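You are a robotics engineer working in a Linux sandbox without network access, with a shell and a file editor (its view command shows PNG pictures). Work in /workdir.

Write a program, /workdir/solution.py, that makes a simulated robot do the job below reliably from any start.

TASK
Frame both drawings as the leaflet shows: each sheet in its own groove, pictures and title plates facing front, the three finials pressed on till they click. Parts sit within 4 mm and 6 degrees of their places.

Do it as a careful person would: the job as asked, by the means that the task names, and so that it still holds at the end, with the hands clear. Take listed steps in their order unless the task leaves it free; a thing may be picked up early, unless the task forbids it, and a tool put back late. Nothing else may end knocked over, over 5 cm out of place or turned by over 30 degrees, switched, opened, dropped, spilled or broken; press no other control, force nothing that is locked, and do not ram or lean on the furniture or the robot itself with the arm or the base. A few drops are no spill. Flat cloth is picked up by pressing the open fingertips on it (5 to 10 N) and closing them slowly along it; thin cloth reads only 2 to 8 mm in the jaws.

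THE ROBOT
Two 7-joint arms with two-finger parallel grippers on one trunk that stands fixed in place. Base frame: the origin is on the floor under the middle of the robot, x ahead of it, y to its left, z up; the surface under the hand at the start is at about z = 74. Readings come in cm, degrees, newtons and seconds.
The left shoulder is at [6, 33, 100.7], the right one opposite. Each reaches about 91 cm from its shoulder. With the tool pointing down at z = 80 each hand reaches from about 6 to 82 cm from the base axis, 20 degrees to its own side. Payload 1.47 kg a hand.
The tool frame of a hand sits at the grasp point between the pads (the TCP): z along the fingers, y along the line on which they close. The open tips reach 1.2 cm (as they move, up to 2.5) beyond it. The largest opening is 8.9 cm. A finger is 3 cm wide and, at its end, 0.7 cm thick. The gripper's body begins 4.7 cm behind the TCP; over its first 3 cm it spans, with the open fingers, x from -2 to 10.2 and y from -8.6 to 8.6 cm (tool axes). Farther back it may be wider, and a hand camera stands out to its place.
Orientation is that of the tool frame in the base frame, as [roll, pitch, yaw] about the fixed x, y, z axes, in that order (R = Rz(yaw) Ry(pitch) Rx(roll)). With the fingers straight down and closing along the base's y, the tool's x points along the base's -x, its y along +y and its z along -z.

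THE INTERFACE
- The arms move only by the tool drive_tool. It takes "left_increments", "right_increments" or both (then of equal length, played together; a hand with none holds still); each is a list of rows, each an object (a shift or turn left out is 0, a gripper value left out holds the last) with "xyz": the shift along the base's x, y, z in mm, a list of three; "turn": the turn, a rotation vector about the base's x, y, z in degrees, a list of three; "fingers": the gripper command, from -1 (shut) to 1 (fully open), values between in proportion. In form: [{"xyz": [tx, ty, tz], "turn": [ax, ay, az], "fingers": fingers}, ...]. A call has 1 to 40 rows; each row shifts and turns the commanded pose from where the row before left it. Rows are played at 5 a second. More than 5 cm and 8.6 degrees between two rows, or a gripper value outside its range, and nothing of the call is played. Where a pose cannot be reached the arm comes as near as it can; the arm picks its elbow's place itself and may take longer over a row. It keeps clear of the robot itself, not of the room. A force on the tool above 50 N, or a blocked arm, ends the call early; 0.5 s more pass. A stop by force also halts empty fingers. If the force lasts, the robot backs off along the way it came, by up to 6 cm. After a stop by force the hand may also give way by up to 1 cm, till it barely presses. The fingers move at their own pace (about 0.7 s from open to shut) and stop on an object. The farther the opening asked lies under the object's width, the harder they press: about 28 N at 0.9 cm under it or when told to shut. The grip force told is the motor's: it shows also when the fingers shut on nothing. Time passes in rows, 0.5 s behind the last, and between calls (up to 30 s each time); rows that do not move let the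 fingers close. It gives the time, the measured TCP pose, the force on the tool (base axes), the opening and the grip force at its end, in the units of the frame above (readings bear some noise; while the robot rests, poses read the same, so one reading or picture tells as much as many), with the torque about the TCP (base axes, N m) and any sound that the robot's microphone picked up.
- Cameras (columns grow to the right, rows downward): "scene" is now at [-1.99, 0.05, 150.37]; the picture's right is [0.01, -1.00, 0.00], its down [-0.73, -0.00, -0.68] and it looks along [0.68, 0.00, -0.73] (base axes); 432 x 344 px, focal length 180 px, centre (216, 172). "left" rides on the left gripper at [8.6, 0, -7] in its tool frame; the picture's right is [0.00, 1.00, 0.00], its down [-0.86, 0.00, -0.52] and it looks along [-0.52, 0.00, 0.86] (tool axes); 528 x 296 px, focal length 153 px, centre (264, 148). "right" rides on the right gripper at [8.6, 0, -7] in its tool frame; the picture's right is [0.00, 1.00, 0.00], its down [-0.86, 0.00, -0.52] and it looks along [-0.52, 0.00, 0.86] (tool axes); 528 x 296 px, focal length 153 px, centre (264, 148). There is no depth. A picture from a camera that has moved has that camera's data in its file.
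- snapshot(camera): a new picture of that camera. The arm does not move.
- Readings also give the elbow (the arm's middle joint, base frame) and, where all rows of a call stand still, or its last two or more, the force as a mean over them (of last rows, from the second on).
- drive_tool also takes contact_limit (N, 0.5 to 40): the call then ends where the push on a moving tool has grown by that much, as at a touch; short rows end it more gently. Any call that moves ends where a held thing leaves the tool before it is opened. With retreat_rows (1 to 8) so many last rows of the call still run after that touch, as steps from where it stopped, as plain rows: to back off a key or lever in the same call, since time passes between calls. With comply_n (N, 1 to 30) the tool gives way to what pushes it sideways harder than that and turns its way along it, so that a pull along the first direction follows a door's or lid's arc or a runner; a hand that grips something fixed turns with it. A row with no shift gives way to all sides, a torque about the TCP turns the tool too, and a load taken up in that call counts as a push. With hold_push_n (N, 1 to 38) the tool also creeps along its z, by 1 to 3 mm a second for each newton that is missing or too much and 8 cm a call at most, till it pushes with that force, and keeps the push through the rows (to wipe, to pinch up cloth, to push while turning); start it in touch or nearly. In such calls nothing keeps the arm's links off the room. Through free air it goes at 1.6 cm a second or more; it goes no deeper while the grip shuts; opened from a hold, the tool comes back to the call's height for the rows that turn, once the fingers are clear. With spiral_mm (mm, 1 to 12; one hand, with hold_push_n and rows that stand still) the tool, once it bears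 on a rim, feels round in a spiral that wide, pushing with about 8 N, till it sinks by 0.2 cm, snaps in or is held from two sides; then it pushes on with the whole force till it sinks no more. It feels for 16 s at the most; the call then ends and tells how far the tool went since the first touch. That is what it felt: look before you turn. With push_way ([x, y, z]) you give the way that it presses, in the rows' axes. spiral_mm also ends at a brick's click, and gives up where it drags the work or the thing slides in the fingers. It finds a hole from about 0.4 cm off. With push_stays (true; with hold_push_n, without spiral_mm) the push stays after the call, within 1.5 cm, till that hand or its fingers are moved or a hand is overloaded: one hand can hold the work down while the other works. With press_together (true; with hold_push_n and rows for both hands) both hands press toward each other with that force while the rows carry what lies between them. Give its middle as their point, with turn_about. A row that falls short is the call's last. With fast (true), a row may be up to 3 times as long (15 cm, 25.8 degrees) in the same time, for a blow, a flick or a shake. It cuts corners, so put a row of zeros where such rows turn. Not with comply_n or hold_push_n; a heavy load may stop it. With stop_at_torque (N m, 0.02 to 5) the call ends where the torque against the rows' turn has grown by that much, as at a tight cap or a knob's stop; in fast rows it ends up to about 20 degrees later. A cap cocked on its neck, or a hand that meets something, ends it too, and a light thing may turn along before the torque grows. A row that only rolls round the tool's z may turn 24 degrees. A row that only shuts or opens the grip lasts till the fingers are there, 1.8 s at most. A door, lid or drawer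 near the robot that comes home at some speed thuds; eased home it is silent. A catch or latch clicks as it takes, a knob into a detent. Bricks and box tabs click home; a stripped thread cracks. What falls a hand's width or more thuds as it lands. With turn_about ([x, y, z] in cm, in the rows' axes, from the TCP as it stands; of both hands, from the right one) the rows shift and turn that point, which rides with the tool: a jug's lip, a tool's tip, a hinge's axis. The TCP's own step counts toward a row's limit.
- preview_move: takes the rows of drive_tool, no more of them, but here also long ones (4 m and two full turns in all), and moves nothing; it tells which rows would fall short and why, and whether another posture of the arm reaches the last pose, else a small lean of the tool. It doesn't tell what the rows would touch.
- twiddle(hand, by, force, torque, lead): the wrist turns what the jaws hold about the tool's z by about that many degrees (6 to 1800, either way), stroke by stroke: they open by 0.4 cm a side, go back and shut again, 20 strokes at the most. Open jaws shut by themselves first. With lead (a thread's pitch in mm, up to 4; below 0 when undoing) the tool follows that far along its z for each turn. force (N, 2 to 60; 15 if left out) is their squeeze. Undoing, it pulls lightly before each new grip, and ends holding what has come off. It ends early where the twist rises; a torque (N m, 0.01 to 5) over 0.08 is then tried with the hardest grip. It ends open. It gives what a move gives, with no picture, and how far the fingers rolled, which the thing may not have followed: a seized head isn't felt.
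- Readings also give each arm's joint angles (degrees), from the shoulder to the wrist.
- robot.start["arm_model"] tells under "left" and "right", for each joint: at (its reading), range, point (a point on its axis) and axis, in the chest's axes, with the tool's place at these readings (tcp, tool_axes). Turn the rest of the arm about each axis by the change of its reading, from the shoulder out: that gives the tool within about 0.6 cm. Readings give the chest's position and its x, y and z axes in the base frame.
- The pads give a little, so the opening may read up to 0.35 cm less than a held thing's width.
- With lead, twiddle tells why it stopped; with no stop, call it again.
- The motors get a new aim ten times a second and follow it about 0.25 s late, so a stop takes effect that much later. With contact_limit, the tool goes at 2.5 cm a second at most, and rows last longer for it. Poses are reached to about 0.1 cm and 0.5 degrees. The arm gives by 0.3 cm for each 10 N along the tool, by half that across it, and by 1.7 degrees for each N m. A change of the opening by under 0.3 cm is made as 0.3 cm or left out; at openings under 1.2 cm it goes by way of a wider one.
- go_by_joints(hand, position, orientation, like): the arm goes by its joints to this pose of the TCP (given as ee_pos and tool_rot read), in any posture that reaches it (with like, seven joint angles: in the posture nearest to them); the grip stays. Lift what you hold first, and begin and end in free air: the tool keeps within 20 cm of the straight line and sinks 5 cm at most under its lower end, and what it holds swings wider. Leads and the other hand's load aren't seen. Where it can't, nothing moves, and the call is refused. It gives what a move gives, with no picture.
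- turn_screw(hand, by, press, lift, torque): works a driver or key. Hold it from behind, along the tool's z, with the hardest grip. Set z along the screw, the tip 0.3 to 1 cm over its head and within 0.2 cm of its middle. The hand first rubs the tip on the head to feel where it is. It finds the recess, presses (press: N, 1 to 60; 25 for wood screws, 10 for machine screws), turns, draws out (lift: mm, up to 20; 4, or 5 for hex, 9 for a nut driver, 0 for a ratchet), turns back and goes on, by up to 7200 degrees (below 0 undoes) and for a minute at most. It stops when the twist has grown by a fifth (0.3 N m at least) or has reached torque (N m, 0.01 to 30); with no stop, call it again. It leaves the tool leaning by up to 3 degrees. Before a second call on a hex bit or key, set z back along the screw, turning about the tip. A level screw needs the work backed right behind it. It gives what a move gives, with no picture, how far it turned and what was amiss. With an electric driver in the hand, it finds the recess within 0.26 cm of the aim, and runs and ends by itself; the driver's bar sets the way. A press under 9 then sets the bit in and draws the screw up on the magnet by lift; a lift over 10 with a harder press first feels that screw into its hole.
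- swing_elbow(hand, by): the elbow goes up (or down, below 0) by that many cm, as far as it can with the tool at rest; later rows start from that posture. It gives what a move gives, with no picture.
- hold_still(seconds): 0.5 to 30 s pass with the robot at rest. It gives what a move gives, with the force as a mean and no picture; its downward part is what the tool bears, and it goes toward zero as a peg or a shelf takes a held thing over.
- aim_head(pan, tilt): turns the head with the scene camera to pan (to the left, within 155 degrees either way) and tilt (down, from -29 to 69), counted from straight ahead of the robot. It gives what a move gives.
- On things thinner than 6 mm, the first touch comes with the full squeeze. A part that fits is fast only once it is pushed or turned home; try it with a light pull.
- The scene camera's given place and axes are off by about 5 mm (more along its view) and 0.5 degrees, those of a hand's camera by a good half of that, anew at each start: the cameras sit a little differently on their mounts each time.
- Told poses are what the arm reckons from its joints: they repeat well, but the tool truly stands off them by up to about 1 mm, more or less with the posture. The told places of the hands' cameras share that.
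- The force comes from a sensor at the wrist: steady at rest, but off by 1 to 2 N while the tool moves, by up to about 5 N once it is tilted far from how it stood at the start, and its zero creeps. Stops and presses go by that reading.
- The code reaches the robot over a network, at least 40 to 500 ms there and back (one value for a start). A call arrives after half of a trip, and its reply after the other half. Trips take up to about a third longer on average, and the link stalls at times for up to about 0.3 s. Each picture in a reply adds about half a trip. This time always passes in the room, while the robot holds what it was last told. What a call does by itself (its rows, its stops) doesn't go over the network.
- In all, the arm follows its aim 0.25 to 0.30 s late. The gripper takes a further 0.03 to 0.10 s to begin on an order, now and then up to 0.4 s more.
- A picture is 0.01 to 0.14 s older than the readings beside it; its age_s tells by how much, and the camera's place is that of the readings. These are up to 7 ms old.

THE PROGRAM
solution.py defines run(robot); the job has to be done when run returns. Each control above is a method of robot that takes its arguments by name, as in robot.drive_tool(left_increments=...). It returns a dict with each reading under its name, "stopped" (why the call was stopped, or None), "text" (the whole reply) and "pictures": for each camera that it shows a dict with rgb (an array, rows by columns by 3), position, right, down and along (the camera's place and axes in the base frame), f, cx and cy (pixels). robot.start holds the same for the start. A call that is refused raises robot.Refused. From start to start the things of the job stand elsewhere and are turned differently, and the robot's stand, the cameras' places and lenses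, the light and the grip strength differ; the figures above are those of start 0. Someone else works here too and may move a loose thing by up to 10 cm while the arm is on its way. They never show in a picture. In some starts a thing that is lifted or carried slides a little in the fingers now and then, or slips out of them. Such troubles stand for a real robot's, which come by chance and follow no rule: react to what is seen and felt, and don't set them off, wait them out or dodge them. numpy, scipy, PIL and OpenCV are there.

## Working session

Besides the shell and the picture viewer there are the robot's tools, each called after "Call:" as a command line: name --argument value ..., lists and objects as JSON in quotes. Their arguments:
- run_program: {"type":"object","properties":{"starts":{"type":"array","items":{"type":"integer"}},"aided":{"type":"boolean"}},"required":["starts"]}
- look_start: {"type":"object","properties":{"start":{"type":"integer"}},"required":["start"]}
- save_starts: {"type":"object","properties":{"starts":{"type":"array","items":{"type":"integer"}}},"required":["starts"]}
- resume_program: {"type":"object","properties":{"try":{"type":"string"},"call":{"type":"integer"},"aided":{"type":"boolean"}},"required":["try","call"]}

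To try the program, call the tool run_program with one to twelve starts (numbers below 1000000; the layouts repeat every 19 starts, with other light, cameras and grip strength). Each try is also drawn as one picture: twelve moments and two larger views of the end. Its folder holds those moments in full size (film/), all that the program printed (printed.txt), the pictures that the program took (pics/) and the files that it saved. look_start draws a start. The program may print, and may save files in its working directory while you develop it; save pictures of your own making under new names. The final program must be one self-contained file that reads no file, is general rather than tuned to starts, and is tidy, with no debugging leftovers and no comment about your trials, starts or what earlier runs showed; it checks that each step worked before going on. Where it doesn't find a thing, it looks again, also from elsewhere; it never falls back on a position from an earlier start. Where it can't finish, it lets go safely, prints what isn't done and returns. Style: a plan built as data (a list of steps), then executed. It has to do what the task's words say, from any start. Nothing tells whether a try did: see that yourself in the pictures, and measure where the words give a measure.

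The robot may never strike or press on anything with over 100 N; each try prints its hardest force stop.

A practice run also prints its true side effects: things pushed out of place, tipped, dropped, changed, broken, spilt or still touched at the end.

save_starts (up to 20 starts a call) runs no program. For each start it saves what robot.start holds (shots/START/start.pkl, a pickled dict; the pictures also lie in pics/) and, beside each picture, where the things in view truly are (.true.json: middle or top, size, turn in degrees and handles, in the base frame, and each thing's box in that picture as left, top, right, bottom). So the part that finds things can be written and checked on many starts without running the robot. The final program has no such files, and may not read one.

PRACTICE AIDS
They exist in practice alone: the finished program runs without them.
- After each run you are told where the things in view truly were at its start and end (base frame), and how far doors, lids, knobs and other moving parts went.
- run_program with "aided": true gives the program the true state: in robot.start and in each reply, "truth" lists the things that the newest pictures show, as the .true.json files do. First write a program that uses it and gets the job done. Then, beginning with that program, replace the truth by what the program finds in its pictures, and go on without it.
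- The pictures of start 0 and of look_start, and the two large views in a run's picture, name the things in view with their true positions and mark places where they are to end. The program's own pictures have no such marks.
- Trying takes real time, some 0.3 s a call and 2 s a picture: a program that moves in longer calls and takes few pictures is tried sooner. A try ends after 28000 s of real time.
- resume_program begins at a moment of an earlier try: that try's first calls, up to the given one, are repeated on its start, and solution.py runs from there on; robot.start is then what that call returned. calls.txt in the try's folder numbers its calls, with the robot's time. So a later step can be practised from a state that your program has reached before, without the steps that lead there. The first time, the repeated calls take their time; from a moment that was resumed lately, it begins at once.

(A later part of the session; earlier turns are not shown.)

```bash
cd /workdir && cat src/c_shapes.py src/d_sight.py
```

```text
# ---------------------------------------------------------------------------- shapes

Placed = namedtuple("Placed", "shape pose")


class Solid:
    """A convex lump. Each edge is a row of its two ends and the normals of its two faces."""

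    def __init__(self, corners):
        self.corners = np.array(corners, float)
        hull = ConvexHull(self.corners)
        normals = hull.equations[:, :3]
        self.planes = np.unique(hull.equations.round(5), axis=0)
        self.low, self.high = self.corners.min(axis=0), self.corners.max(axis=0)
        self.edges = np.array([[*self.corners[np.delete(hull.simplices[face], k)], normals[face], normals[other]]
                               for face, others in enumerate(hull.neighbors) for k, other in enumerate(others)
                               if face < other and normals[face] @ normals[other] < 0.9999])

    def distance(self, points):
        """Roughly how far points lie outside; below zero inside."""
        return (points @ self.planes[:, :3].T + self.planes[:, 3]).max(axis=-1)

    def hides(self, eye, points):
        """Which points lie behind or inside it, seen from the eye."""
        at_eye = self.planes[:, :3] @ eye + self.planes[:, 3] + 0.02
        at_point = points @ self.planes[:, :3].T + self.planes[:, 3] + 0.02
        with np.errstate(divide="ignore", invalid="ignore"):
            crossing = at_eye / (at_eye - at_point)
        enters = np.where(at_point < at_eye, crossing, 0.0).max(axis=1)
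        leaves = np.where(at_point > at_eye, crossing, 1.0).min(axis=1)
        return (enters < leaves) & ~((at_eye > 0) & (at_point > 0)).any(axis=1)


def corners(xs, ys, zs):
    return np.array(list(itertools.product(xs, ys, zs)), float)


def box(width, depth, bottom, top, x=0.0, y=0.0):
    return Solid(corners((x - width / 2, x + width / 2), (y - depth / 2, y + depth / 2), (bottom, top)))


def circle(x, y, z, radius, count=12):
    return np.array([(x, y, z) + radius * heading(360 * i / count) for i in range(count)])


def oblong(x, y, z, width, depth):
    return np.array([(x + i * width / 2, y + j * depth / 2, z) for i, j in ((-1, -1), (1, -1), (1, 1), (-1, 1))])


def turned(*rings):
    """A round solid about z, from rings given as (height, radius)."""
    return Solid(np.vstack([circle(0, 0, z, radius, 16) for z, radius in rings]))


class Shape:
    """Solids, each with the name of its colour, and the rims of the holes in their top faces."""

    def __init__(self, *pieces, holes=()):
        self.colours, self.solids = zip(*pieces)
        rims = [[a, b, Z, Z] for hole in holes for a, b in zip(hole, np.roll(hole, 1, axis=0))]
        self.edges = np.vstack([solid.edges for solid in self.solids] + [np.reshape(rims, (-1, 4, 3))])
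        self.corners = np.vstack([solid.corners for solid in self.solids])
        self.low, self.high = self.corners.min(axis=0), self.corners.max(axis=0)
        self.middle = (self.low + self.high) / 2
        self.radius = np.linalg.norm(self.high - self.low) / 2

    def distance(self, points):
        return np.min([solid.distance(points) for solid in self.solids], axis=0)

    def bulk(self):
        """For tests of clearance: sixteen corners of each solid, and the directions of all faces."""
        lumps = [solid if len(solid.corners) <= 16 else Solid(corners(*zip(solid.low, solid.high))) for solid in self.solids]
        normals = np.vstack([solid.planes[:, :3] for solid in lumps])
        normals = np.unique((normals * np.sign(normals @ (1, 0.01, 0.1))[:, None]).round(3), axis=0)
        return np.array([np.resize(solid.corners, (16, 3)) for solid in lumps]), normals

    def filling(self):
        """Points spread through the solids that have the shape's main colour."""
        points = np.random.default_rng(0).uniform(self.low, self.high, (600, 3))
        main = [solid.distance(points) for colour, solid in zip(self.colours, self.solids) if colour == self.colours[0]]
        return points[np.min(main, axis=0) < 0][:80]


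TABLE = 74.0
POST_PITCH, POST_LINE, POST_HEIGHT, PIN_HEIGHT = 12.2, 1.4, 13.6, 2.1
SHEET_WIDTH, SHEET_HEIGHT, SHEET_THICKNESS, GROOVE_PITCH = 10.8, 13.5, 0.3, 0.62
PLATE_LINE, RAIL_THICKNESS = -3.1, 1.2

# Each shape has its origin where it bears on what carries it; its front is its -y side.
PLINTH = Shape(("walnut", box(29.0, 9.2, -2.25, 0)),
               holes=[oblong(i * POST_PITCH, POST_LINE, 0, 1.3, 1.9) for i in (-1, 0, 1)]
               + [oblong(i * POST_PITCH / 2, PLATE_LINE, 0, 5.8, 0.45) for i in (-1, 1)])
POST = Shape(("walnut", box(2.2, 3.0, 0, POST_HEIGHT)), ("walnut", box(1.2, 1.8, -1.5, 0)),
             ("beech", turned((POST_HEIGHT, 0.4), (POST_HEIGHT + PIN_HEIGHT, 0.4))))
RAIL = Shape(("walnut", box(27.2, 3.2, 0, RAIL_THICKNESS)),
             holes=[circle(i * POST_PITCH, 0, RAIL_THICKNESS, 0.5) for i in (-1, 0, 1)])
FINIAL = Shape(("gold", turned((0, 0.84), (1.15, 0.84))),
               ("gold", turned((1.36, 0.55), (1.69, 0.84), (2.14, 0.95), (2.59, 0.84), (3.0, 0.4))))


def sheet(colour):
    return Shape((colour, box(SHEET_WIDTH, SHEET_THICKNESS, 0, SHEET_HEIGHT)))


def window_mount(border=1.5):
    inner = SHEET_WIDTH - 2 * border
    sides = [box(border, SHEET_THICKNESS, 0, SHEET_HEIGHT, x=i * (SHEET_WIDTH - border) / 2) for i in (-1, 1)]
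    bars = [box(inner, SHEET_THICKNESS, z, z + border) for z in (0, SHEET_HEIGHT - border)]
    return Shape(*[("green", solid) for solid in sides + bars])


def title_plate(colour):
    return Shape((colour, box(5.6, 0.3, -1.0, 1.8)))


SHEET_SLOTS = {"drawing": -10.5, "mount": -6.0, "pane": -1.5, "backing": 3.0}


def rack(sign):
    slots = [oblong(x, 6 * sign, 0, 0.4, 11.0) for x in SHEET_SLOTS.values()]
    return Shape(("beech", box(27.9, 25.0, -1.8, 0)), holes=slots)


@functools.cache
def gripper(opening):
    """The fingers, their links, the body and the camera, in the tool's frame."""
    half, tip = opening / 2, tip_reach(opening)
    solids = []
    for side in (-1, 1):
        solids += [Solid(corners((-1.5, 1.5), (side * half, side * (half + 0.7)), (tip - 3.7, tip))),
                   Solid(corners((-1.5, 1.5), (side * half, side * (half + 1.35)), (tip - 3.7, tip - 1.3))),
                   Solid(np.vstack([corners((-1.5, 1.5), (side * half, side * (half + 2.0)), (tip - 3.5,)),
                                    corners((-1.5, 1.5), (side * 0.3, side * (half / 2 + 5.9)), (-4.7, -6.0))]))]
    solids += [Solid(np.vstack([corners((-2.3, 2.3), (-4.5, 4.5), (-4.7,)), corners((-3.3, 3.3), (-5.2, 5.2), (-7, -14))])),
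               box(2.5, 3.8, -14, -8.5, x=-4.25), box(3.0, 3.0, -10, -6.4, x=9.6), box(8.0, 3.0, -12, -9, x=6)]
    return Shape(*[("black", solid) for solid in solids])


@functools.cache
def limb(length):
    return Shape(("white", turned((-4, 6.0), (length + 4, 6.0))))


def limbs(chain, joints):
    """The upper arm, the forearm and the wrist as placed shapes."""
    tool, points, _ = chain.forward(joints)
    ends = [points[0], points[3], points[4], apply(tool, -19 * Z)]
    return [Placed(limb(round(np.linalg.norm(b - a))), frame(a, b - a, X + Y + Z / 7)) for a, b in zip(ends, ends[1:])]


def screened(eye, points, things):
    """Which points lie behind these placed shapes, seen from the eye."""
    rays = points - eye
    rays /= np.linalg.norm(rays, axis=1, keepdims=True)
    result = np.zeros(len(points), bool)
    for shape, at in things:
        to_middle = apply(at, shape.middle) - eye
        near = np.flatnonzero(to_middle @ to_middle - (rays @ to_middle) ** 2 < shape.radius ** 2)
        if len(near):
            back = inverse(at)
            local_eye, local = apply(back, eye), apply(back, points[near])
            for colour, solid in zip(shape.colours, shape.solids):
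                if colour != "glass" and solid.distance(local_eye) > 0:
                    result[near] |= solid.hides(local_eye, local)
    return result


class Obstacles:
    """Placed shapes, each solid taken as the box around it."""

    def __init__(self, things):
        self.frames = np.array([at @ pose((s.low + s.high) / 2) for shape, at in things for s in shape.solids])
        self.halves = np.array([(s.high - s.low) / 2 for shape, _ in things for s in shape.solids])

    def gap(self, shape, at, most=4.0):
        """How far a shape at this pose keeps from all of them; below zero where it overlaps one."""
        local = inverse(at) @ self.frames
        outside = np.abs(np.einsum("mji,mj->mi", local[:, :3, :3], shape.middle - local[:, :3, 3])) - self.halves
        near = np.linalg.norm(outside.clip(0), axis=1) < shape.radius + most
        if not near.any():
            return most
        lumps, normals = shape.bulk
        sides, middles = local[near, :3, :3].transpose(0, 2, 1), local[near, :3, 3]
        crossed = np.cross(sides[:, :, None], np.eye(3)).reshape(-1, 9, 3) + 1e-6
        axes = np.concatenate([sides, crossed, np.broadcast_to(normals, (len(sides),) + normals.shape)], axis=1)
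        axes = axes / np.linalg.norm(axes, axis=2, keepdims=True)
        extent = (np.abs(axes @ sides.transpose(0, 2, 1)) * self.halves[near, None]).sum(axis=2)
        spans = (lumps @ axes.reshape(-1, 3).T - np.einsum("maj,mj->ma", axes, middles).ravel())
        apartness = np.maximum(spans.min(axis=1), -spans.max(axis=1)).reshape(-1, *extent.shape) - extent
        return min(most, float(apartness.max(axis=2).min()))


class Body:
    """A thing of the job. Its place is kept relative to what carries it: another body, a hand or nothing."""

    def __init__(self, name, shape, place=None, carrier=None):
        self.name, self.shape, self.place, self.carrier = name, shape, place, carrier

    @property
    def known(self):
        return self.place is not None and getattr(self.carrier, "known", True)

    @property
    def pose(self):
        return self.place if self.carrier is None else self.carrier.pose @ self.place

    @property
    def middle(self):
        return apply(self.pose, self.shape.middle)

    @property
    def placed(self):
        return Placed(self.shape, self.pose)

    def put(self, at, carrier=None):
        self.place, self.carrier = at if carrier is None else inverse(carrier.pose) @ at, carrier


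# ---------------------------------------------------------------------------- fitting edges to pictures

Probes = namedtuple("Probes", "points pixels normals lengths peaks weights")
Fit = namedtuple("Fit", "pose support share matches")

# For each material: its ranges of warmth and of greenness, and how much its lightness counts as greenness.
COLOURS = {"walnut": ((0.15, 1.0), (-0.4, -0.025), 0.06), "board": ((0.45, 0.8), (-0.12, -0.025), 0.06),
           "beech": ((0.15, 1.0), (-0.2, 0.3), 0.0), "gold": ((0.45, 2.5), (0.1, 0.7), 0.0),
           "green": ((-0.4, 0.31), (0.065, 0.4), -0.025), "cream": ((0.08, 0.34), (0.0, 0.06), 0.0),
           "blue": ((-0.2, 0.2), (-0.03, 0.035), 0.0), "silver": ((-0.15, 0.3), (-0.03, 0.045), 0.0),
           "glass": ((-0.15, 0.0), (0.012, 0.06), 0.0)}


class Camera:
    """What has been learnt of a camera: how it truly sits on its mount, and its colour cast."""

    def __init__(self, name):
        self.name, self.offset, self.white = name, np.eye(4), None


class View:
    """One picture, with the robot's own parts as they stood in it."""

    def __init__(self, camera, picture, screens):
        self.camera, self.screens = camera, screens
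        self.rgb = picture["rgb"].astype(np.float32)
        axes = np.column_stack([picture[key] for key in ("right", "down", "along")])
        self.told = pose(picture["position"], Rotation.from_matrix(axes).as_matrix())
        self.focal, self.centre = picture["f"], np.array([picture["cx"], picture["cy"]])
        self.size = np.array(self.rgb.shape[1::-1])

    @property
    def pose(self):
        return self.told @ self.camera.offset

    def project(self, points, at=None):
        """Pixels and depths of points in the base frame."""
        local = apply(inverse(self.pose if at is None else at), points)
        depth = np.maximum(local[..., 2], 0.5)
        return self.centre + self.focal * local[..., :2] / depth[..., None], local[..., 2]

    def shows(self, pixels, depth, margin=2):
        return (depth > 1.0) & ((pixels > margin) & (pixels < self.size - margin)).all(axis=-1)

    def sample(self, image, pixels):
        where = (pixels - 0.5).astype(np.float32).reshape(-1, pixels.shape[-2], 2)
        values = cv2.remap(image, where, None, cv2.INTER_CUBIC, borderMode=cv2.BORDER_REPLICATE)
        return values.reshape(pixels.shape[:-1] + image.shape[2:])

    def hidden(self, points, things):
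        """Which points are screened by the robot or by these placed shapes."""
        return screened(self.pose[:3, 3], points, list(things) + self.screens)

    def table(self):
        """The colours that it shows at points spread over the table."""
        points = corners(np.arange(26, 80, 2), np.arange(-44, 45, 2), [TABLE])
        pixels, depth = self.project(points)
        pixels = pixels[self.shows(pixels, depth) & ~self.hidden(points, [])]
        return 1 + (self.sample(self.rgb, pixels).clip(0) if len(pixels) > 10 else self.rgb.reshape(-1, 3))

    def balance(self):
        """Learns the camera's colour cast from the grey of the table."""
        self.camera.white = np.median(self.table / self.table.mean(axis=1, keepdims=True), axis=0)

    def tints(self):
        """For each pixel its lightness, warmth (red against blue) and greenness, as logarithms against the table."""
        smooth = cv2.GaussianBlur(self.rgb, (0, 0), 0.6) / self.camera.white
        red, green, blue = cv2.split(np.log(smooth + 8).astype(np.float32))
        grey = np.log(np.percentile(self.table.mean(axis=1), 65) + 8)
        return (red + green + blue) / 3 - grey, red - blue, green - (red + blue) / 2

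    def likeness(self, colour):
        """For each pixel, from 0 to 1, how well it has the colour."""
        lightness, warmth, greenness = self.tints
        *ranges, shading = COLOURS[colour]
        result = 1.0
        for tint, (low, high), soft in zip((warmth, greenness + shading * lightness), ranges, (0.06, 0.015)):
            result = result * np.clip(np.minimum(tint - low, high - tint) / soft + 0.5, 0, 1)
        return result

    def cover(self, things, colours=None, rim=1):
        """A mask of the pixels that the solids of these colours take up, with a rim around them."""
        mask = np.zeros(self.rgb.shape[:2], np.uint8)
        for shape, at in things:
            for colour, solid in zip(shape.colours, shape.solids):
                pixels, depth = self.project(apply(at, solid.corners))
                if (colours is None or colour in colours) and depth.max() > 1 and depth.min() > -3:
                    cv2.fillConvexPoly(mask, cv2.convexHull((pixels - 0.5).round().astype(np.int32)), 1)
        return cv2.dilate(mask, np.ones((2 * rim + 1, 2 * rim + 1))) > 0

    def slope(self, points, normals, about, at=None):
        """Pixels by which edge points move along their normals for each cm and degree of a twist of frame `about`."""
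        at = self.pose if at is None else at
        local = apply(inverse(at), points)
        tilt = -(normals * local[:, :2]).sum(axis=1) / local[:, 2]
        way = (np.column_stack([normals, tilt]) * self.focal / local[:, 2:]) @ at[:3, :3].T
        return np.hstack([way @ about[:3, :3], np.radians(np.cross(points - about[:3, 3], way)) @ about[:3, :3]])

    def probe(self, things, others, reach):
        """Cuts the visible edges of placed shapes into short pieces and finds the colour steps across each."""
        edges = np.vstack([np.concatenate([apply(at, shape.edges[:, :2]), shape.edges[:, 2:] @ at[:3, :3].T], axis=1)
                           for shape, at in things])
        facing = np.einsum("nkj,nj->nk", edges[:, 2:], self.pose[:3, 3] - edges[:, 0]) > 0
        bend = (edges[:, 2] * edges[:, 3]).sum(axis=1)
        rounded = (bend > 0.6) & (bend < 0.99995)
        ends = edges[np.where(rounded, facing.sum(axis=1) == 1, facing.any(axis=1)), :2]
        pixels, depth = self.project(ends)
        spans = np.minimum(np.linalg.norm(pixels[:, 1] - pixels[:, 0], axis=1), 400)
        counts = np.where((depth.max(axis=1) > 1) & (spans > 0.5), np.ceil(spans / 7), 0).astype(int)
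        edge = np.repeat(np.arange(len(ends)), counts)
        piece = np.arange(len(edge)) - np.repeat(np.cumsum(counts) - counts, counts)
        shares = (piece[:, None] + np.linspace(0.1, 0.9, 5)) / counts[edge, None]
        points = ends[edge, :1] + shares[..., None] * (ends[edge, 1:] - ends[edge, :1])
        pixels, depth = self.project(points)
        keep = self.shows(pixels, depth).all(axis=1)
        keep[keep] = ~self.hidden(points[keep, ::2].reshape(-1, 3), things + others).reshape(-1, 3).any(axis=1)
        if not keep.any():
            return None
        points, pixels = points[keep, 2], pixels[keep]
        along = pixels[:, -1] - pixels[:, 0]
        lengths = np.linalg.norm(along, axis=1) + 1e-6
        normals = along[:, ::-1] * (-1, 1) / lengths[:, None]
        offsets = np.arange(-reach - 1.5, reach + 1.6, 0.5)
        profile = self.sample(self.rgb, pixels[:, None] + offsets[:, None, None] * normals[:, None, None]).mean(axis=2)
        step = np.linalg.norm(profile[:, 2:] - profile[:, :-2], axis=2)
        before, here, after = step[:, :-2], step[:, 1:-1], step[:, 2:]
        strength = np.where((here > before) & (here >= after), here, 0)
        places = offsets[2:-2] + 0.25 * (after - before) / np.maximum(2 * here - before - after, 1e-3)
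        best = np.argsort(-strength, axis=1)[:, :4]
        strength = np.take_along_axis(strength, best, axis=1)
        weights = strength ** 2 / (strength ** 2 + 6.0 ** 2) * np.sqrt(strength / (strength[:, :1] + 1e-6))
        return Probes(points, pixels[:, 2], normals, np.minimum(lengths / 5.6, 1.5),
                      np.take_along_axis(places, best, axis=1), weights)


def agreement(offsets, peaks, weights, blur):
    """How well each probe, moved by its offset, meets each of its colour steps."""
    return weights * np.exp(-0.5 * ((offsets[..., None] - peaks) / blur) ** 2)


def settle(slope, peaks, weights, lengths, start, prior, blurs):
    """Moves the unknowns (in units of their spread) till the probes lie on the steps nearest to them."""
    x, rows = start, np.arange(len(peaks))
    for blur in blurs:
        met = agreement(slope @ x, peaks, weights, blur)
        nearest = met.argmax(axis=1)
        weight = lengths * met[rows, nearest] / max(blur, 0.7) ** 2
        x = np.linalg.solve((slope.T * weight) @ slope + np.eye(len(x)), slope.T @ (weight * peaks[rows, nearest]) - prior)
    return x


def fit_edges(pieces, start, spread, views, others, about=None):
    """The pose near `start` at which the edges of the pieces (shapes placed in its frame) match the views.

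    `spread` holds the likely error along and about each axis of the frame `about`.
    """
    about = start if about is None else about
    spread, total, random = np.array(spread, float), np.zeros(6), np.random.default_rng(0)
    extent = max(np.linalg.norm(apply(start @ at, shape.middle) - about[:3, 3]) + shape.radius for shape, at in pieces)
    doubt = spread[:3].max() + np.radians(spread[3:].max()) * extent / 2
    for stage in range(3):
        at = about @ twist(total * spread) @ inverse(about) @ start
        things = [Placed(shape, at @ local) for shape, local in pieces]
        found = []
        for view in views:
            scale = view.focal / max(np.linalg.norm(view.pose[:3, 3] - about[:3, 3]), 8.0)
            probes = view.probe(things, others, np.clip(2.5 * doubt * scale, 3, 24) if stage == 0 else 3)
            if probes is not None:
                found.append((view, probes))
        if not found:
            return Fit(start, 0.0, 0.0, [])
        slope = np.vstack([view.slope(p.points, p.normals, about) for view, p in found]) * spread
        peaks, weights, lengths = (np.concatenate([getattr(p, key) for _, p in found]) for key in ("peaks", "weights", "lengths"))
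        starts = [np.zeros(6)]
        if stage == 0:
            tries = random.normal(size=(1500, 6))
            blur = np.clip(0.4 * np.median(np.linalg.norm(slope, axis=1)), 0.8, 3.0)
            scores = agreement(tries @ slope.T, peaks, weights, blur).max(axis=2) @ lengths
            starts += list(tries[np.argsort(-scores)[:12]])
        blurs = (blur, blur, 0.7 * blur + 0.2, 1.0, 0.8, 0.8) if stage == 0 else (1.0, 0.8, 0.6, 0.6)
        ends = [settle(slope, peaks, weights, lengths, x, total, blurs) for x in starts]
        step = max(ends, key=lambda x: agreement(slope @ x, peaks, weights, 0.7).max(axis=1) @ lengths - 0.3 * x @ x)
        total = total + step
    matches, support = [], 0.0
    for view, p in found:
        met = agreement(view.slope(p.points, p.normals, about) * spread @ step, p.peaks, p.weights, 0.7)
        offsets = p.peaks[np.arange(len(met)), met.argmax(axis=1)]
        weight = met.max(axis=1) * p.lengths
        matches.append((view, apply(inverse(at), p.points), p.pixels + offsets[:, None] * p.normals, p.normals, weight))
        support += weight.sum()
    return Fit(about @ twist(total * spread) @ inverse(about) @ start, support, support / lengths.sum(), matches)


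MOUNT_DOUBT = np.array([0.3, 0.3, 0.4, 0.35, 0.35, 0.35])
ARM_DOUBT = np.array([0.05, 0.05, 0.05, 0.08, 0.08, 0.08])
ON_TABLE = np.array([1.0, 1.0, 0.02, 0.02, 0.02, 2.0])


def calibrate(camera, sightings):
    """Finds how a camera sits on its mount. A sighting is a thing's pose, its spread and its matches in some views.

    The spread is None for the fingers, which ride with the camera. Returns the things' corrected poses.
    """
    views = list({id(match[0]): match[0] for _, _, matches in sightings for match in matches}.values())
    spreads = np.array([MOUNT_DOUBT] + [ARM_DOUBT] * len(views)
                       + [np.zeros(6) if spread is None else spread for _, spread, _ in sightings])
    x = np.zeros_like(spreads)
    for blur in (6.0, 2.0, 1.0, 0.6, 0.5, 0.5):
        changes = [twist(six) for six in x * spreads]
        system, pull = np.eye(x.size), -x.ravel()
        for thing, (at, spread, matches) in enumerate(sightings, 1 + len(views)):
            at = at @ changes[thing]
            for view, local, pixels, normals, weight in matches:
                shot = 1 + views.index(view)
                eye = view.told @ changes[0] @ (np.eye(4) if spread is None else changes[shot])
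                points = apply(at, local)
                miss = ((pixels - view.project(points, eye)[0]) * normals).sum(axis=1)
                slope = np.zeros((len(points),) + x.shape)
                slope[:, 0] = -view.slope(points, normals, eye, eye)
                slope[:, shot] = 0 if spread is None else slope[:, 0]
                slope[:, thing] = view.slope(points, normals, at, eye)
                slope = (slope * spreads).reshape(len(points), -1)
                weighted = slope.T * (weight / (1 + (miss / blur) ** 2) / 0.6 ** 2)
                system += weighted @ slope
                pull += weighted @ miss
        x += np.linalg.solve(system, pull).reshape(x.shape)
    camera.offset = twist(x[0] * spreads[0])
    return [at @ twist(six) for (at, _, _), six in zip(sightings, (x * spreads)[1 + len(views):])]
```

```bash
cd /workdir && cat src/e_hunt.py src/f_parts.py src/g_shop.py src/h_motion.py
```

```text
# ---------------------------------------------------------------------------- searching by colour

KINDRED = {"walnut": ("walnut", "board"), "board": ("walnut", "board"), "cream": ("cream", "beech")}


class Evidence:
    """What some views say for (up to 1) and against (down to -1) a thing of one colour being at a point."""

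    def __init__(self, views, colour, others):
        self.views, self.maps = views, []
        for view in views:
            like = view.likeness(colour)
            screened = view.cover([thing for thing in others if thing.shape.colours[0] not in ("beech", "glass")])
            verdict = np.where(screened, like, 2 * like - 1)
            verdict[view.cover(others, KINDRED.get(colour, (colour,))) | view.cover(view.screens)] = 0
            self.maps.append(verdict.astype(np.float32))

    def at(self, points):
        total, count = np.zeros(points.shape[:-1]), 0.3
        for view, verdict in zip(self.views, self.maps):
            pixels, depth = view.project(points)
            columns, rows = np.moveaxis(np.clip(pixels, 0, view.size - 1).astype(int), -1, 0)
            said = np.where(view.shows(pixels, depth, 0), verdict[rows, columns], 0)
            total, count = total + said, count + np.abs(said)
        return total / np.maximum(count, 0.6 * min(len(self.views), 4))

    def of(self, shape, poses):
        """The mean verdict on a shape at each of many poses."""
        return self.at(np.einsum("nij,pj->npi", poses[:, :3, :3], shape.filling) + poses[:, None, :3, 3]).mean(axis=1)

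    def overlap(self, thing):
        """From 0 to 1, how well a placed shape's outline and the patch of its colour around it agree."""
        hits, faults = 0.0, 0.1
        for view, verdict in zip(self.views, self.maps):
            scale = view.focal / max(view.project(apply(thing.pose, thing.shape.middle))[1], 5.0)
            inner, edge, near = (view.cover([thing], thing.shape.colours[:1], rim) for rim in (0, 1, 2 + int(1.2 * scale)))
            hits += verdict[inner].clip(0).sum() / scale ** 2
            faults += (verdict[near & ~edge].clip(0).sum() - verdict[inner].clip(None, 0).sum()) / scale ** 2
        return hits / (hits + faults)

    def improve(self, shape, start, spread):
        """A pose near `start` with a better verdict; `spread` is along and about the base's axes."""
        random, best = np.random.default_rng(0), start
        for scale in (1.0, 0.8, 0.6, 0.4, 0.3):
            steps = random.normal(size=(80, 6)) * spread * scale
            steps[0] = 0
            about = pose(apply(best, shape.middle))
            tries = np.array([about @ twist(step) @ inverse(about) @ best for step in steps])
            best = about @ twist(steps[np.argsort(-self.of(shape, tries))[:6]].mean(axis=0)) @ inverse(about) @ best
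        return best

    def sweep(self, shape, rests, spots, count, yaws=range(0, 360, 12)):
        """The best few poses of a shape that rests in one of these ways on one of these spots."""
        poses = []
        for rest in rests:
            lowest = apply(rest, shape.corners - shape.middle)[:, 2].min()
            middles = spots - lowest * Z
            verdicts = self.at(middles[:, None] + shape.radius / 6 * np.vstack([np.eye(3)[:2], -np.eye(3)[:2]])).mean(axis=1)
            middles = middles[np.argsort(-verdicts + 1e-3 * np.random.default_rng(0).random(len(spots)))[:600]]
            for yaw in yaws:
                some = np.repeat([spin(Z, yaw) @ rest @ pose(-shape.middle)], len(middles), axis=0)
                some[:, :3, 3] += middles
                poses.append(some)
        poses = np.concatenate(poses)
        poses = poses[np.argsort(-self.of(shape, poses))[:3000]]
        found = []
        while len(poses) and len(found) < count:
            found.append(poses[0])
            far = np.linalg.norm(poses[:, :3, 3] - poses[0, :3, 3], axis=1) > shape.radius / 2
            poses = poses[far | (np.einsum("nij,ij->n", poses[:, :3, :3], poses[0, :3, :3]) < 2.4)]
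        return found


# ---------------------------------------------------------------------------- the parts of the frame

Hold = namedtuple("Hold", "tool width opening cost")

# alike:  turns of the shape that change nothing       rests: the ways in which it can stand or lie
# mouth:  its height over its seat as it first enters  inside: the height under which it is safely in
# play:   how far it may be off in x and y as it enters
Kind = namedtuple("Kind", "name shape alike rests holds mouth inside play")


def holds(points, closings, angles, bites):
    """All ways to take a shape, as tool poses in its frame, each with what speaks against it.

    A point is (place, cost), a closing (axis, width, opening, cost) and a bite (how far the tips
    go past the point, how far the point lies off the middle of the pads, cost).
    """
    result = []
    for (point, a), (axis, width, opening, b), angle, (past, off, c), side in itertools.product(
            points, closings, angles, bites, (1, -1)):
        way = apply(spin(axis, angle), -Z)
        tool = frame(point, way, np.cross(side * axis, way)) @ shift(-off, 0, past - tip_reach(width))
        result.append(Hold(tool, width, opening, a + b + c))
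    return sorted(result, key=lambda hold: hold.cost)


def both_ways(*values):
    return sorted({sign * value for value in values for sign in (1, -1)})


HALF_TURN = spin(Z, 180)
CORNER_BITES = [(0.75, off, 4) for off in both_ways(0.75)] + [(0.55, off, 7) for off in both_ways(0.95)]
POST_HOLDS = holds([(z * Z, cost) for z, cost in ((11.2, 0), (9.5, 4), (6.8, 8), (4.0, 12), (1.5, 16), (0.6, 20))],
                   [(Y, 3.0, 5.2, 0), (X, 2.2, 4.4, 6), (Y, 3.0, 3.9, 8), (X, 2.2, 3.1, 14)],
                   both_ways(0, 30, 45, 60, 90, 120), [(2.0, 0, 0), (0.8, 0, 3)] + CORNER_BITES)
POST_RESTS = [SAME, spin(X, 90), spin(Y, 90)]
SHEET_HOLDS = holds([(12.0 * Z, 0)], [(Y, SHEET_THICKNESS, 2.2, 0)], both_ways(0, 15), [(1.5, 0, 0)])
PLATE_HOLDS = holds([(0.9 * Z, 0)], [(X, 5.6, 7.0, 0), (X, 5.6, 6.4, 8)], both_ways(0, 16, 22, 30, 40),
                    [(0.6, 0, 0)] + [(0.55, off, 1) for off in both_ways(0.5, 0.9)])
FINIAL_HOLDS = holds([(2.14 * Z, 0)], [(Y, 1.9, 3.7, 0), (Y, 1.9, 2.8, 8)], both_ways(0, 30, 45, 60, 90),
                     [(1.7, 0, 0), (0.7, 0, 3)] + CORNER_BITES)
RAIL_HOLDS = holds([((x, 0, 0.6), abs(x) * 3) for x in both_ways(0, 4)], [(Y, 3.2, 5.2, 0), (Y, 3.2, 4.2, 8)],
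                   both_ways(0, 20), [(1.0, 0, 0), (0.35, 0, 5)])


def post_kind(name, alike):
    return Kind(name, POST, alike, POST_RESTS, POST_HOLDS, 1.5, 0.7, (0.15, 0.15))


def sheet_kind(name, shape, alike):
    return Kind(name, shape, alike, [spin(X, 90)], SHEET_HOLDS, POST_HEIGHT, 9.0, (0.2, 0.14))


def plate_kind(colour):
    return Kind("plate", title_plate(colour), [SAME], [spin(X, 90)], PLATE_HOLDS, 1.0, 0.5, (0.15, 0.1))


END_POST, MIDDLE_POST = post_kind("end post", [SAME]), post_kind("middle post", [SAME, HALF_TURN])
BACKING, PANE = sheet_kind("backing", sheet("board"), [SAME]), sheet_kind("pane", sheet("glass"), [SAME])
POT, LEAF = sheet_kind("drawing", sheet("cream"), [SAME]), sheet_kind("drawing", sheet("blue"), [SAME])
MOUNT = sheet_kind("mount", window_mount(), [SAME])
TOP_RAIL = Kind("rail", RAIL, [SAME, HALF_TURN], [SAME, spin(X, 90)], RAIL_HOLDS, PIN_HEIGHT, 0.7, (0.12, 0.12))
KNOB = Kind("finial", FINIAL, [spin(Z, a) for a in range(0, 360, 15)], [SAME, spin(Y, 85)], FINIAL_HOLDS,
            PIN_HEIGHT - RAIL_THICKNESS, 0.55, (0.12, 0.12))
SIGNS = {"left": 1, "right": -1}


class Part(Body):
    """A part with its home in the rack of one side and its seat on the plinth."""

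    def __init__(self, name, kind, side, home, seat):
        super().__init__(name, kind.shape)
        self.kind, self.side, self.home, self.seat = kind, side, home, seat
        self.last_seen, self.shunned = None, []

    def lose(self):
        self.last_seen, self.place, self.carrier = self.pose, None, None


def parts():
    """The kit, by name. In the racks all parts face the robot; the plinth's -x end is its left end."""
    kit = []

    def add(name, kind, side, home, seat, turn=0):
        home = shift(home[0], SIGNS[side] * home[1], home[2]) @ spin(Z, turn - 90)
        kit.append(Part(name, kind, side, home, pose(seat) @ spin(Z, turn)))

    top = POST_HEIGHT + RAIL_THICKNESS
    for side, sign in SIGNS.items():
        add(f"{side} post", END_POST, side, (2, -4, 0), (-sign * POST_PITCH, POST_LINE, 0), 90 - 90 * sign)
        add(f"{side} finial", KNOB, side, (-5, -4, 0), (-sign * POST_PITCH, POST_LINE, top))
        add(f"{side} title plate", plate_kind("gold" if sign > 0 else "silver"), side, (-10.5, -4, 0.2),
            (-sign * POST_PITCH / 2, PLATE_LINE, 0))
        for groove, kind in enumerate((BACKING, POT if sign > 0 else LEAF, MOUNT, PANE)):
            add(f"{side} {kind.name}", kind, side, (SHEET_SLOTS[kind.name], 6, -1.4),
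                (-sign * POST_PITCH / 2, POST_LINE + (1.5 - groove) * GROOVE_PITCH, 0))
    add("middle post", MIDDLE_POST, "left", (2, -9.8, 0), (0, POST_LINE, 0))
    add("middle finial", KNOB, "left", (-5, -9.8, 0), (0, POST_LINE, top))
    kit.append(Part("rail", TOP_RAIL, "right", shift(0, 9.9, 0.8), shift(0, POST_LINE, POST_HEIGHT)))
    return {part.name: part for part in kit}


# ---------------------------------------------------------------------------- the workplace

RACK_TOP, PLINTH_TOP = TABLE + 1.8, TABLE + 2.4
TABLE_FRONT, TABLE_BACK, TABLE_SIDE = 23.0, 85.0, 64.0
FURNITURE = [Placed(Shape(("table", box(200, 200, -10, 0))), shift(TABLE_FRONT + 100, 0, TABLE)),
             Placed(Shape(("leaflet", box(20, 200, 0, 34))), shift(TABLE_BACK + 10, 0, TABLE))]


class Shop:
    """The robot and all that is known of the things around it."""

    def __init__(self, robot):
        self.link = Link(robot)
        self.hands = {side: Hand(self.link, side) for side in SIGNS}
        self.cameras = {name: Camera(name) for name in ("scene", *SIGNS)}
        self.plinth = Body("plinth", PLINTH)
        self.racks = {side: Body(f"{side} rack", rack(sign)) for side, sign in SIGNS.items()}
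        self.parts = parts()
        self.doubted = set()

    def things(self, *but):
        bodies = [self.plinth, *self.racks.values(), *self.parts.values()]
        return [body.placed for body in bodies if body.known and body not in but]

    def carried_by(self, body):
        return [part for part in self.parts.values() if part.carrier is body]

    def other_arm(self, side):
        return [thing for hand in self.hands.values() if hand.side != side
                for thing in [Placed(gripper(round(hand.opening, 1)), hand.pose)] + limbs(hand.chain, hand.joints)]

    def obstacles(self, hand, *but):
        return Obstacles(self.things(*but) + FURNITURE + self.other_arm(hand.side))

    def hands_for(self, place):
        """Both hands, the one on the side of the place first."""
        middle = np.mean([body.pose[1, 3] for body in self.racks.values() if body.known] or 0)
        return sorted(self.hands.values(), key=lambda hand: hand.sign * (middle - place[1]))

    def look(self, name):
        picture = self.link.robot.snapshot(camera=name)["pictures"][name]
        own = [Placed(gripper(round(hand.opening, 1)), hand.pose) for hand in self.hands.values() if hand.side == name]
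        view = View(self.cameras[name], picture, own + self.other_arm(name))
        if view.camera.white is None:
            view.balance()
        return view

    def ground(self, spots):
        """The spots, each at the height of the table or of the rack or plinth that stands there."""
        spots = np.array(spots, float)
        spots[:, 2] = TABLE
        for body in (self.plinth, *self.racks.values()):
            if body.known:
                spots[body.shape.distance(apply(inverse(body.pose), spots + Z)) < 0, 2] = body.pose[2, 3]
        return spots

    def spots(self, pitch, about=None, within=None):
        """A grid over the table, or over the part of it near a place."""
        spots = corners(np.arange(TABLE_FRONT, TABLE_BACK, pitch), np.arange(-TABLE_SIDE, TABLE_SIDE, pitch), [TABLE])
        if about is not None:
            spots = spots[np.linalg.norm(spots[:, :2] - about[:2], axis=1) < within]
        return self.ground(spots)


# ---------------------------------------------------------------------------- getting about

CEILING, ROOM, SLIDE = 116.0, 1.8, 2.4
HAND_CAMERA = pose((8.6, 0, -7)) @ spin(Y, -31) @ spin(Z, 90)


def crossings(start, goal):
    """Lists of poses that lead to the goal: turning the short way, and with a whole turn more either way."""
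    yield [goal]
    for whole in sorted((-360, 360), key=lambda turn: turn * between(start, goal)[1][2]):
        shares = np.linspace(0, 1, 7)[1:]
        yield [pose(at[:3, 3], (spin(Z, whole * share) @ at)[:3, :3]) for share in shares for at in [blend(start, goal, share)]]


def routes(shop, hand, goal, opening):
    """Paths that rise, cross clear of everything and come down to the goal, each with the joints at its end."""
    load = shop.carried_by(hand)
    obstacles = shop.obstacles(hand, *load)
    fingers = gripper(round(max(opening, hand.opening), 1))

    def clear(tool):
        return obstacles.gap(fingers, tool) > ROOM and all(
            obstacles.gap(part.shape, moved(tool @ part.place, -sag * Z)) > 0.5 * ROOM for part in load for sag in (0, SLIDE))

    start, reach = hand.aim, hand.chain.within_reach
    for which in range(3):
        for height in np.arange(min(start[2, 3], goal[2, 3]), CEILING, 2.0):
            top, end = (at_height(at, max(at[2, 3], height)) for at in (start, goal))
            across = [reach(at) for at in [top] + stations(top, *list(crossings(top, end))[which])]
            if all(map(clear, across[::-1])):
                path = [reach(at) for at in stations(start, top)] + across[1:]
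                path += [reach(at) for at in stations(end, goal)[:-1]] + [goal]
                joints = hand.chain.follow(path, hand.joints)
                if joints is not None:
                    yield path, joints
                    break


def travel(shop, hand, goal, opening=None, onward=None):
    """Goes to a pose in free air, if it can in a posture from which the way leads on to another."""
    path = None
    for option, joints in routes(shop, hand, goal, opening or 0.0):
        leads_on = onward is None or hand.chain.follow(map(hand.chain.within_reach, stations(goal, onward)), joints) is not None
        path = option if leads_on or path is None else path
        if leads_on:
            break
    if path is None:
        raise Trouble(f"the {hand.side} hand finds no way to {np.round(goal[:3, 3])}")
    if hand.move(*path, opening=opening, rest=1):
        raise Trouble(f"the {hand.side} hand was stopped on its way")
    way, turn = apart(hand.pose, goal)
    if way > 0.6 or turn > 2.5:
        hand.aim = hand.pose
        raise Trouble(f"the {hand.side} hand fell short of {np.round(goal[:3, 3])}")


def above(shop, hand, tool, opening):
    """The lowest pose over a tool pose at which the gripper has room all round."""
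    obstacles = shop.obstacles(hand, *shop.carried_by(hand))
    rise = next((z for z in np.arange(3.0, 20.0) if obstacles.gap(gripper(opening), moved(tool, z * Z)) > ROOM + 0.2), 20.0)
    return hand.chain.within_reach(moved(tool, rise * Z))


def park(shop, hand):
    """Takes a hand out of the way and sets its posture right again."""
    goal = hand.park
    if apart(hand.aim, goal)[0] > 1:
        try:
            travel(shop, hand, goal)
        except Trouble:
            hand.aim = hand.pose
            hand.move(*map(hand.chain.within_reach, stations(hand.aim, at_height(hand.aim, goal[2, 3]))))
            hand.move(pose(goal[:3, 3], hand.aim[:3, :3]))
    if np.abs(hand.joints - hand.rest).max() > 20:
        hand.swing_home()


def discomfort(hand, tool, obstacles):
    """What speaks against the posture in which an arm comes to a pose from its park; None where it does not."""
    start, efforts = hand.park, []
    for way in itertools.islice(crossings(start, moved(tool, 10 * Z)), 2):
        path = [*map(hand.chain.within_reach, stations(start, *way, pace=12, sweep=24)), tool]
        joints = hand.chain.follow(path, hand.rest, leap=70)
        if joints is not None and (lean(tool) < 25 or min(obstacles.gap(*arm) for arm in limbs(hand.chain, joints)[1:]) > 0):
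            efforts.append(strain(joints))
            if abs(joints[6]) < 150:
                break
    return min(efforts, default=None)


def viewpoint(shop, hand, body, used, distance):
    """A tool pose from which the hand's camera sees a body well, and otherwise than from the used ones."""
    obstacles, others = shop.obstacles(hand), shop.things(body)
    points, choices = apply(body.pose, body.shape.filling), []
    for side, tilt, farther in itertools.product(range(0, 360, 30), (25, 0, -15), (0, 4, 9, 15)):
        tool = pointing_down((0, 0, 0), side, tilt)
        eye = tool @ HAND_CAMERA
        tool = moved(tool, body.middle - eye[:3, 3] - (distance + farther) * eye[:3, 2])
        if obstacles.gap(gripper(FULL_OPENING), tool) > ROOM + 0.2:
            eye = tool @ HAND_CAMERA
            again = max([eye[:3, 2] @ (at @ HAND_CAMERA)[:3, 2] for at in used], default=0.0)
            cost = 40 * screened(eye[:3, 3], points, others).mean() + 0.8 * farther + 50 * max(again - 0.6, 0)
            choices.append((cost + 0.02 * apart(hand.aim, tool)[1], tool))
    best = (np.inf, None)
    for cost, tool in sorted(choices, key=lambda choice: choice[0]):
        if cost > best[0]:
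            break
        effort = discomfort(hand, tool, obstacles)
        if effort is not None and cost + effort < best[0]:
            best = (cost + effort, tool)
    return best[1]


Carry = namedtuple("Carry", "cost hand hold take leave floor")
RISES = (0.0, 1.5, 3.0, 5.0, 8.0, 12.0)


def plan_carry(shop, hand, part, start, target, inside):
    """The best way to take a part at one pose and bring it to within `inside` above another; or None."""
    obstacles = shop.obstacles(hand, part)

    def option(hold, at, floors):
        """The cost and tool pose of the best turn of a hold at a pose, and how near to it the tool can come."""
        tools = [at @ turn @ hold.tool for turn in part.kind.alike]
        costs = [0.25 * lean(tool) + 0.03 * apart(tool, hand.aim)[1] for tool in tools]
        fingers, itself, best = gripper(hold.opening), Obstacles([Placed(part.shape, at)]), (np.inf, None, None)

        def gap(tool):
            return min(obstacles.gap(fingers, tool), obstacles.gap(gripper(hold.width), tool))

        for cost, tool in sorted(zip(costs, tools), key=lambda pair: pair[0]):
            if cost > best[0] or lean(tool) > 62 or any(np.dot(apart(tool, bad), (1, 0.1)) < 1.2 for bad in part.shunned):
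                continue
            floor = next((z for z in floors if gap(moved(tool, z * Z)) > 0.12), None)
            if floor is None:
                continue
            gaps = [gap(moved(tool, (floor + z) * Z)) for z in RISES]
            if min(gaps) < 0.12 or min(itself.gap(fingers, moved(tool, z * Z)) for z in RISES) < 0.05:
                continue
            effort = discomfort(hand, moved(tool, floor * Z), obstacles)
            if effort is not None:
                best = min(best, (cost + effort + 20 * max(0.6 - min(gaps[1:]), 0), tool, floor), key=lambda b: b[0])
        return best

    best = None
    for hold in part.kind.holds:
        if best is not None and hold.cost >= best.cost:
            break
        if min(lean(target @ turn @ hold.tool) for turn in part.kind.alike[:2]) > 62:
            continue
        first, take, _ = option(hold, start, (0.0,))
        if take is not None and (best is None or hold.cost + first < best.cost):
            second, leave, floor = option(hold, target, np.linspace(0, max(0.6 * inside, 0.01), 12))
            if leave is not None and (best is None or hold.cost + first + second < best.cost):
                best = Carry(hold.cost + first + second, hand, hold, take, leave, floor)
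    return best
```

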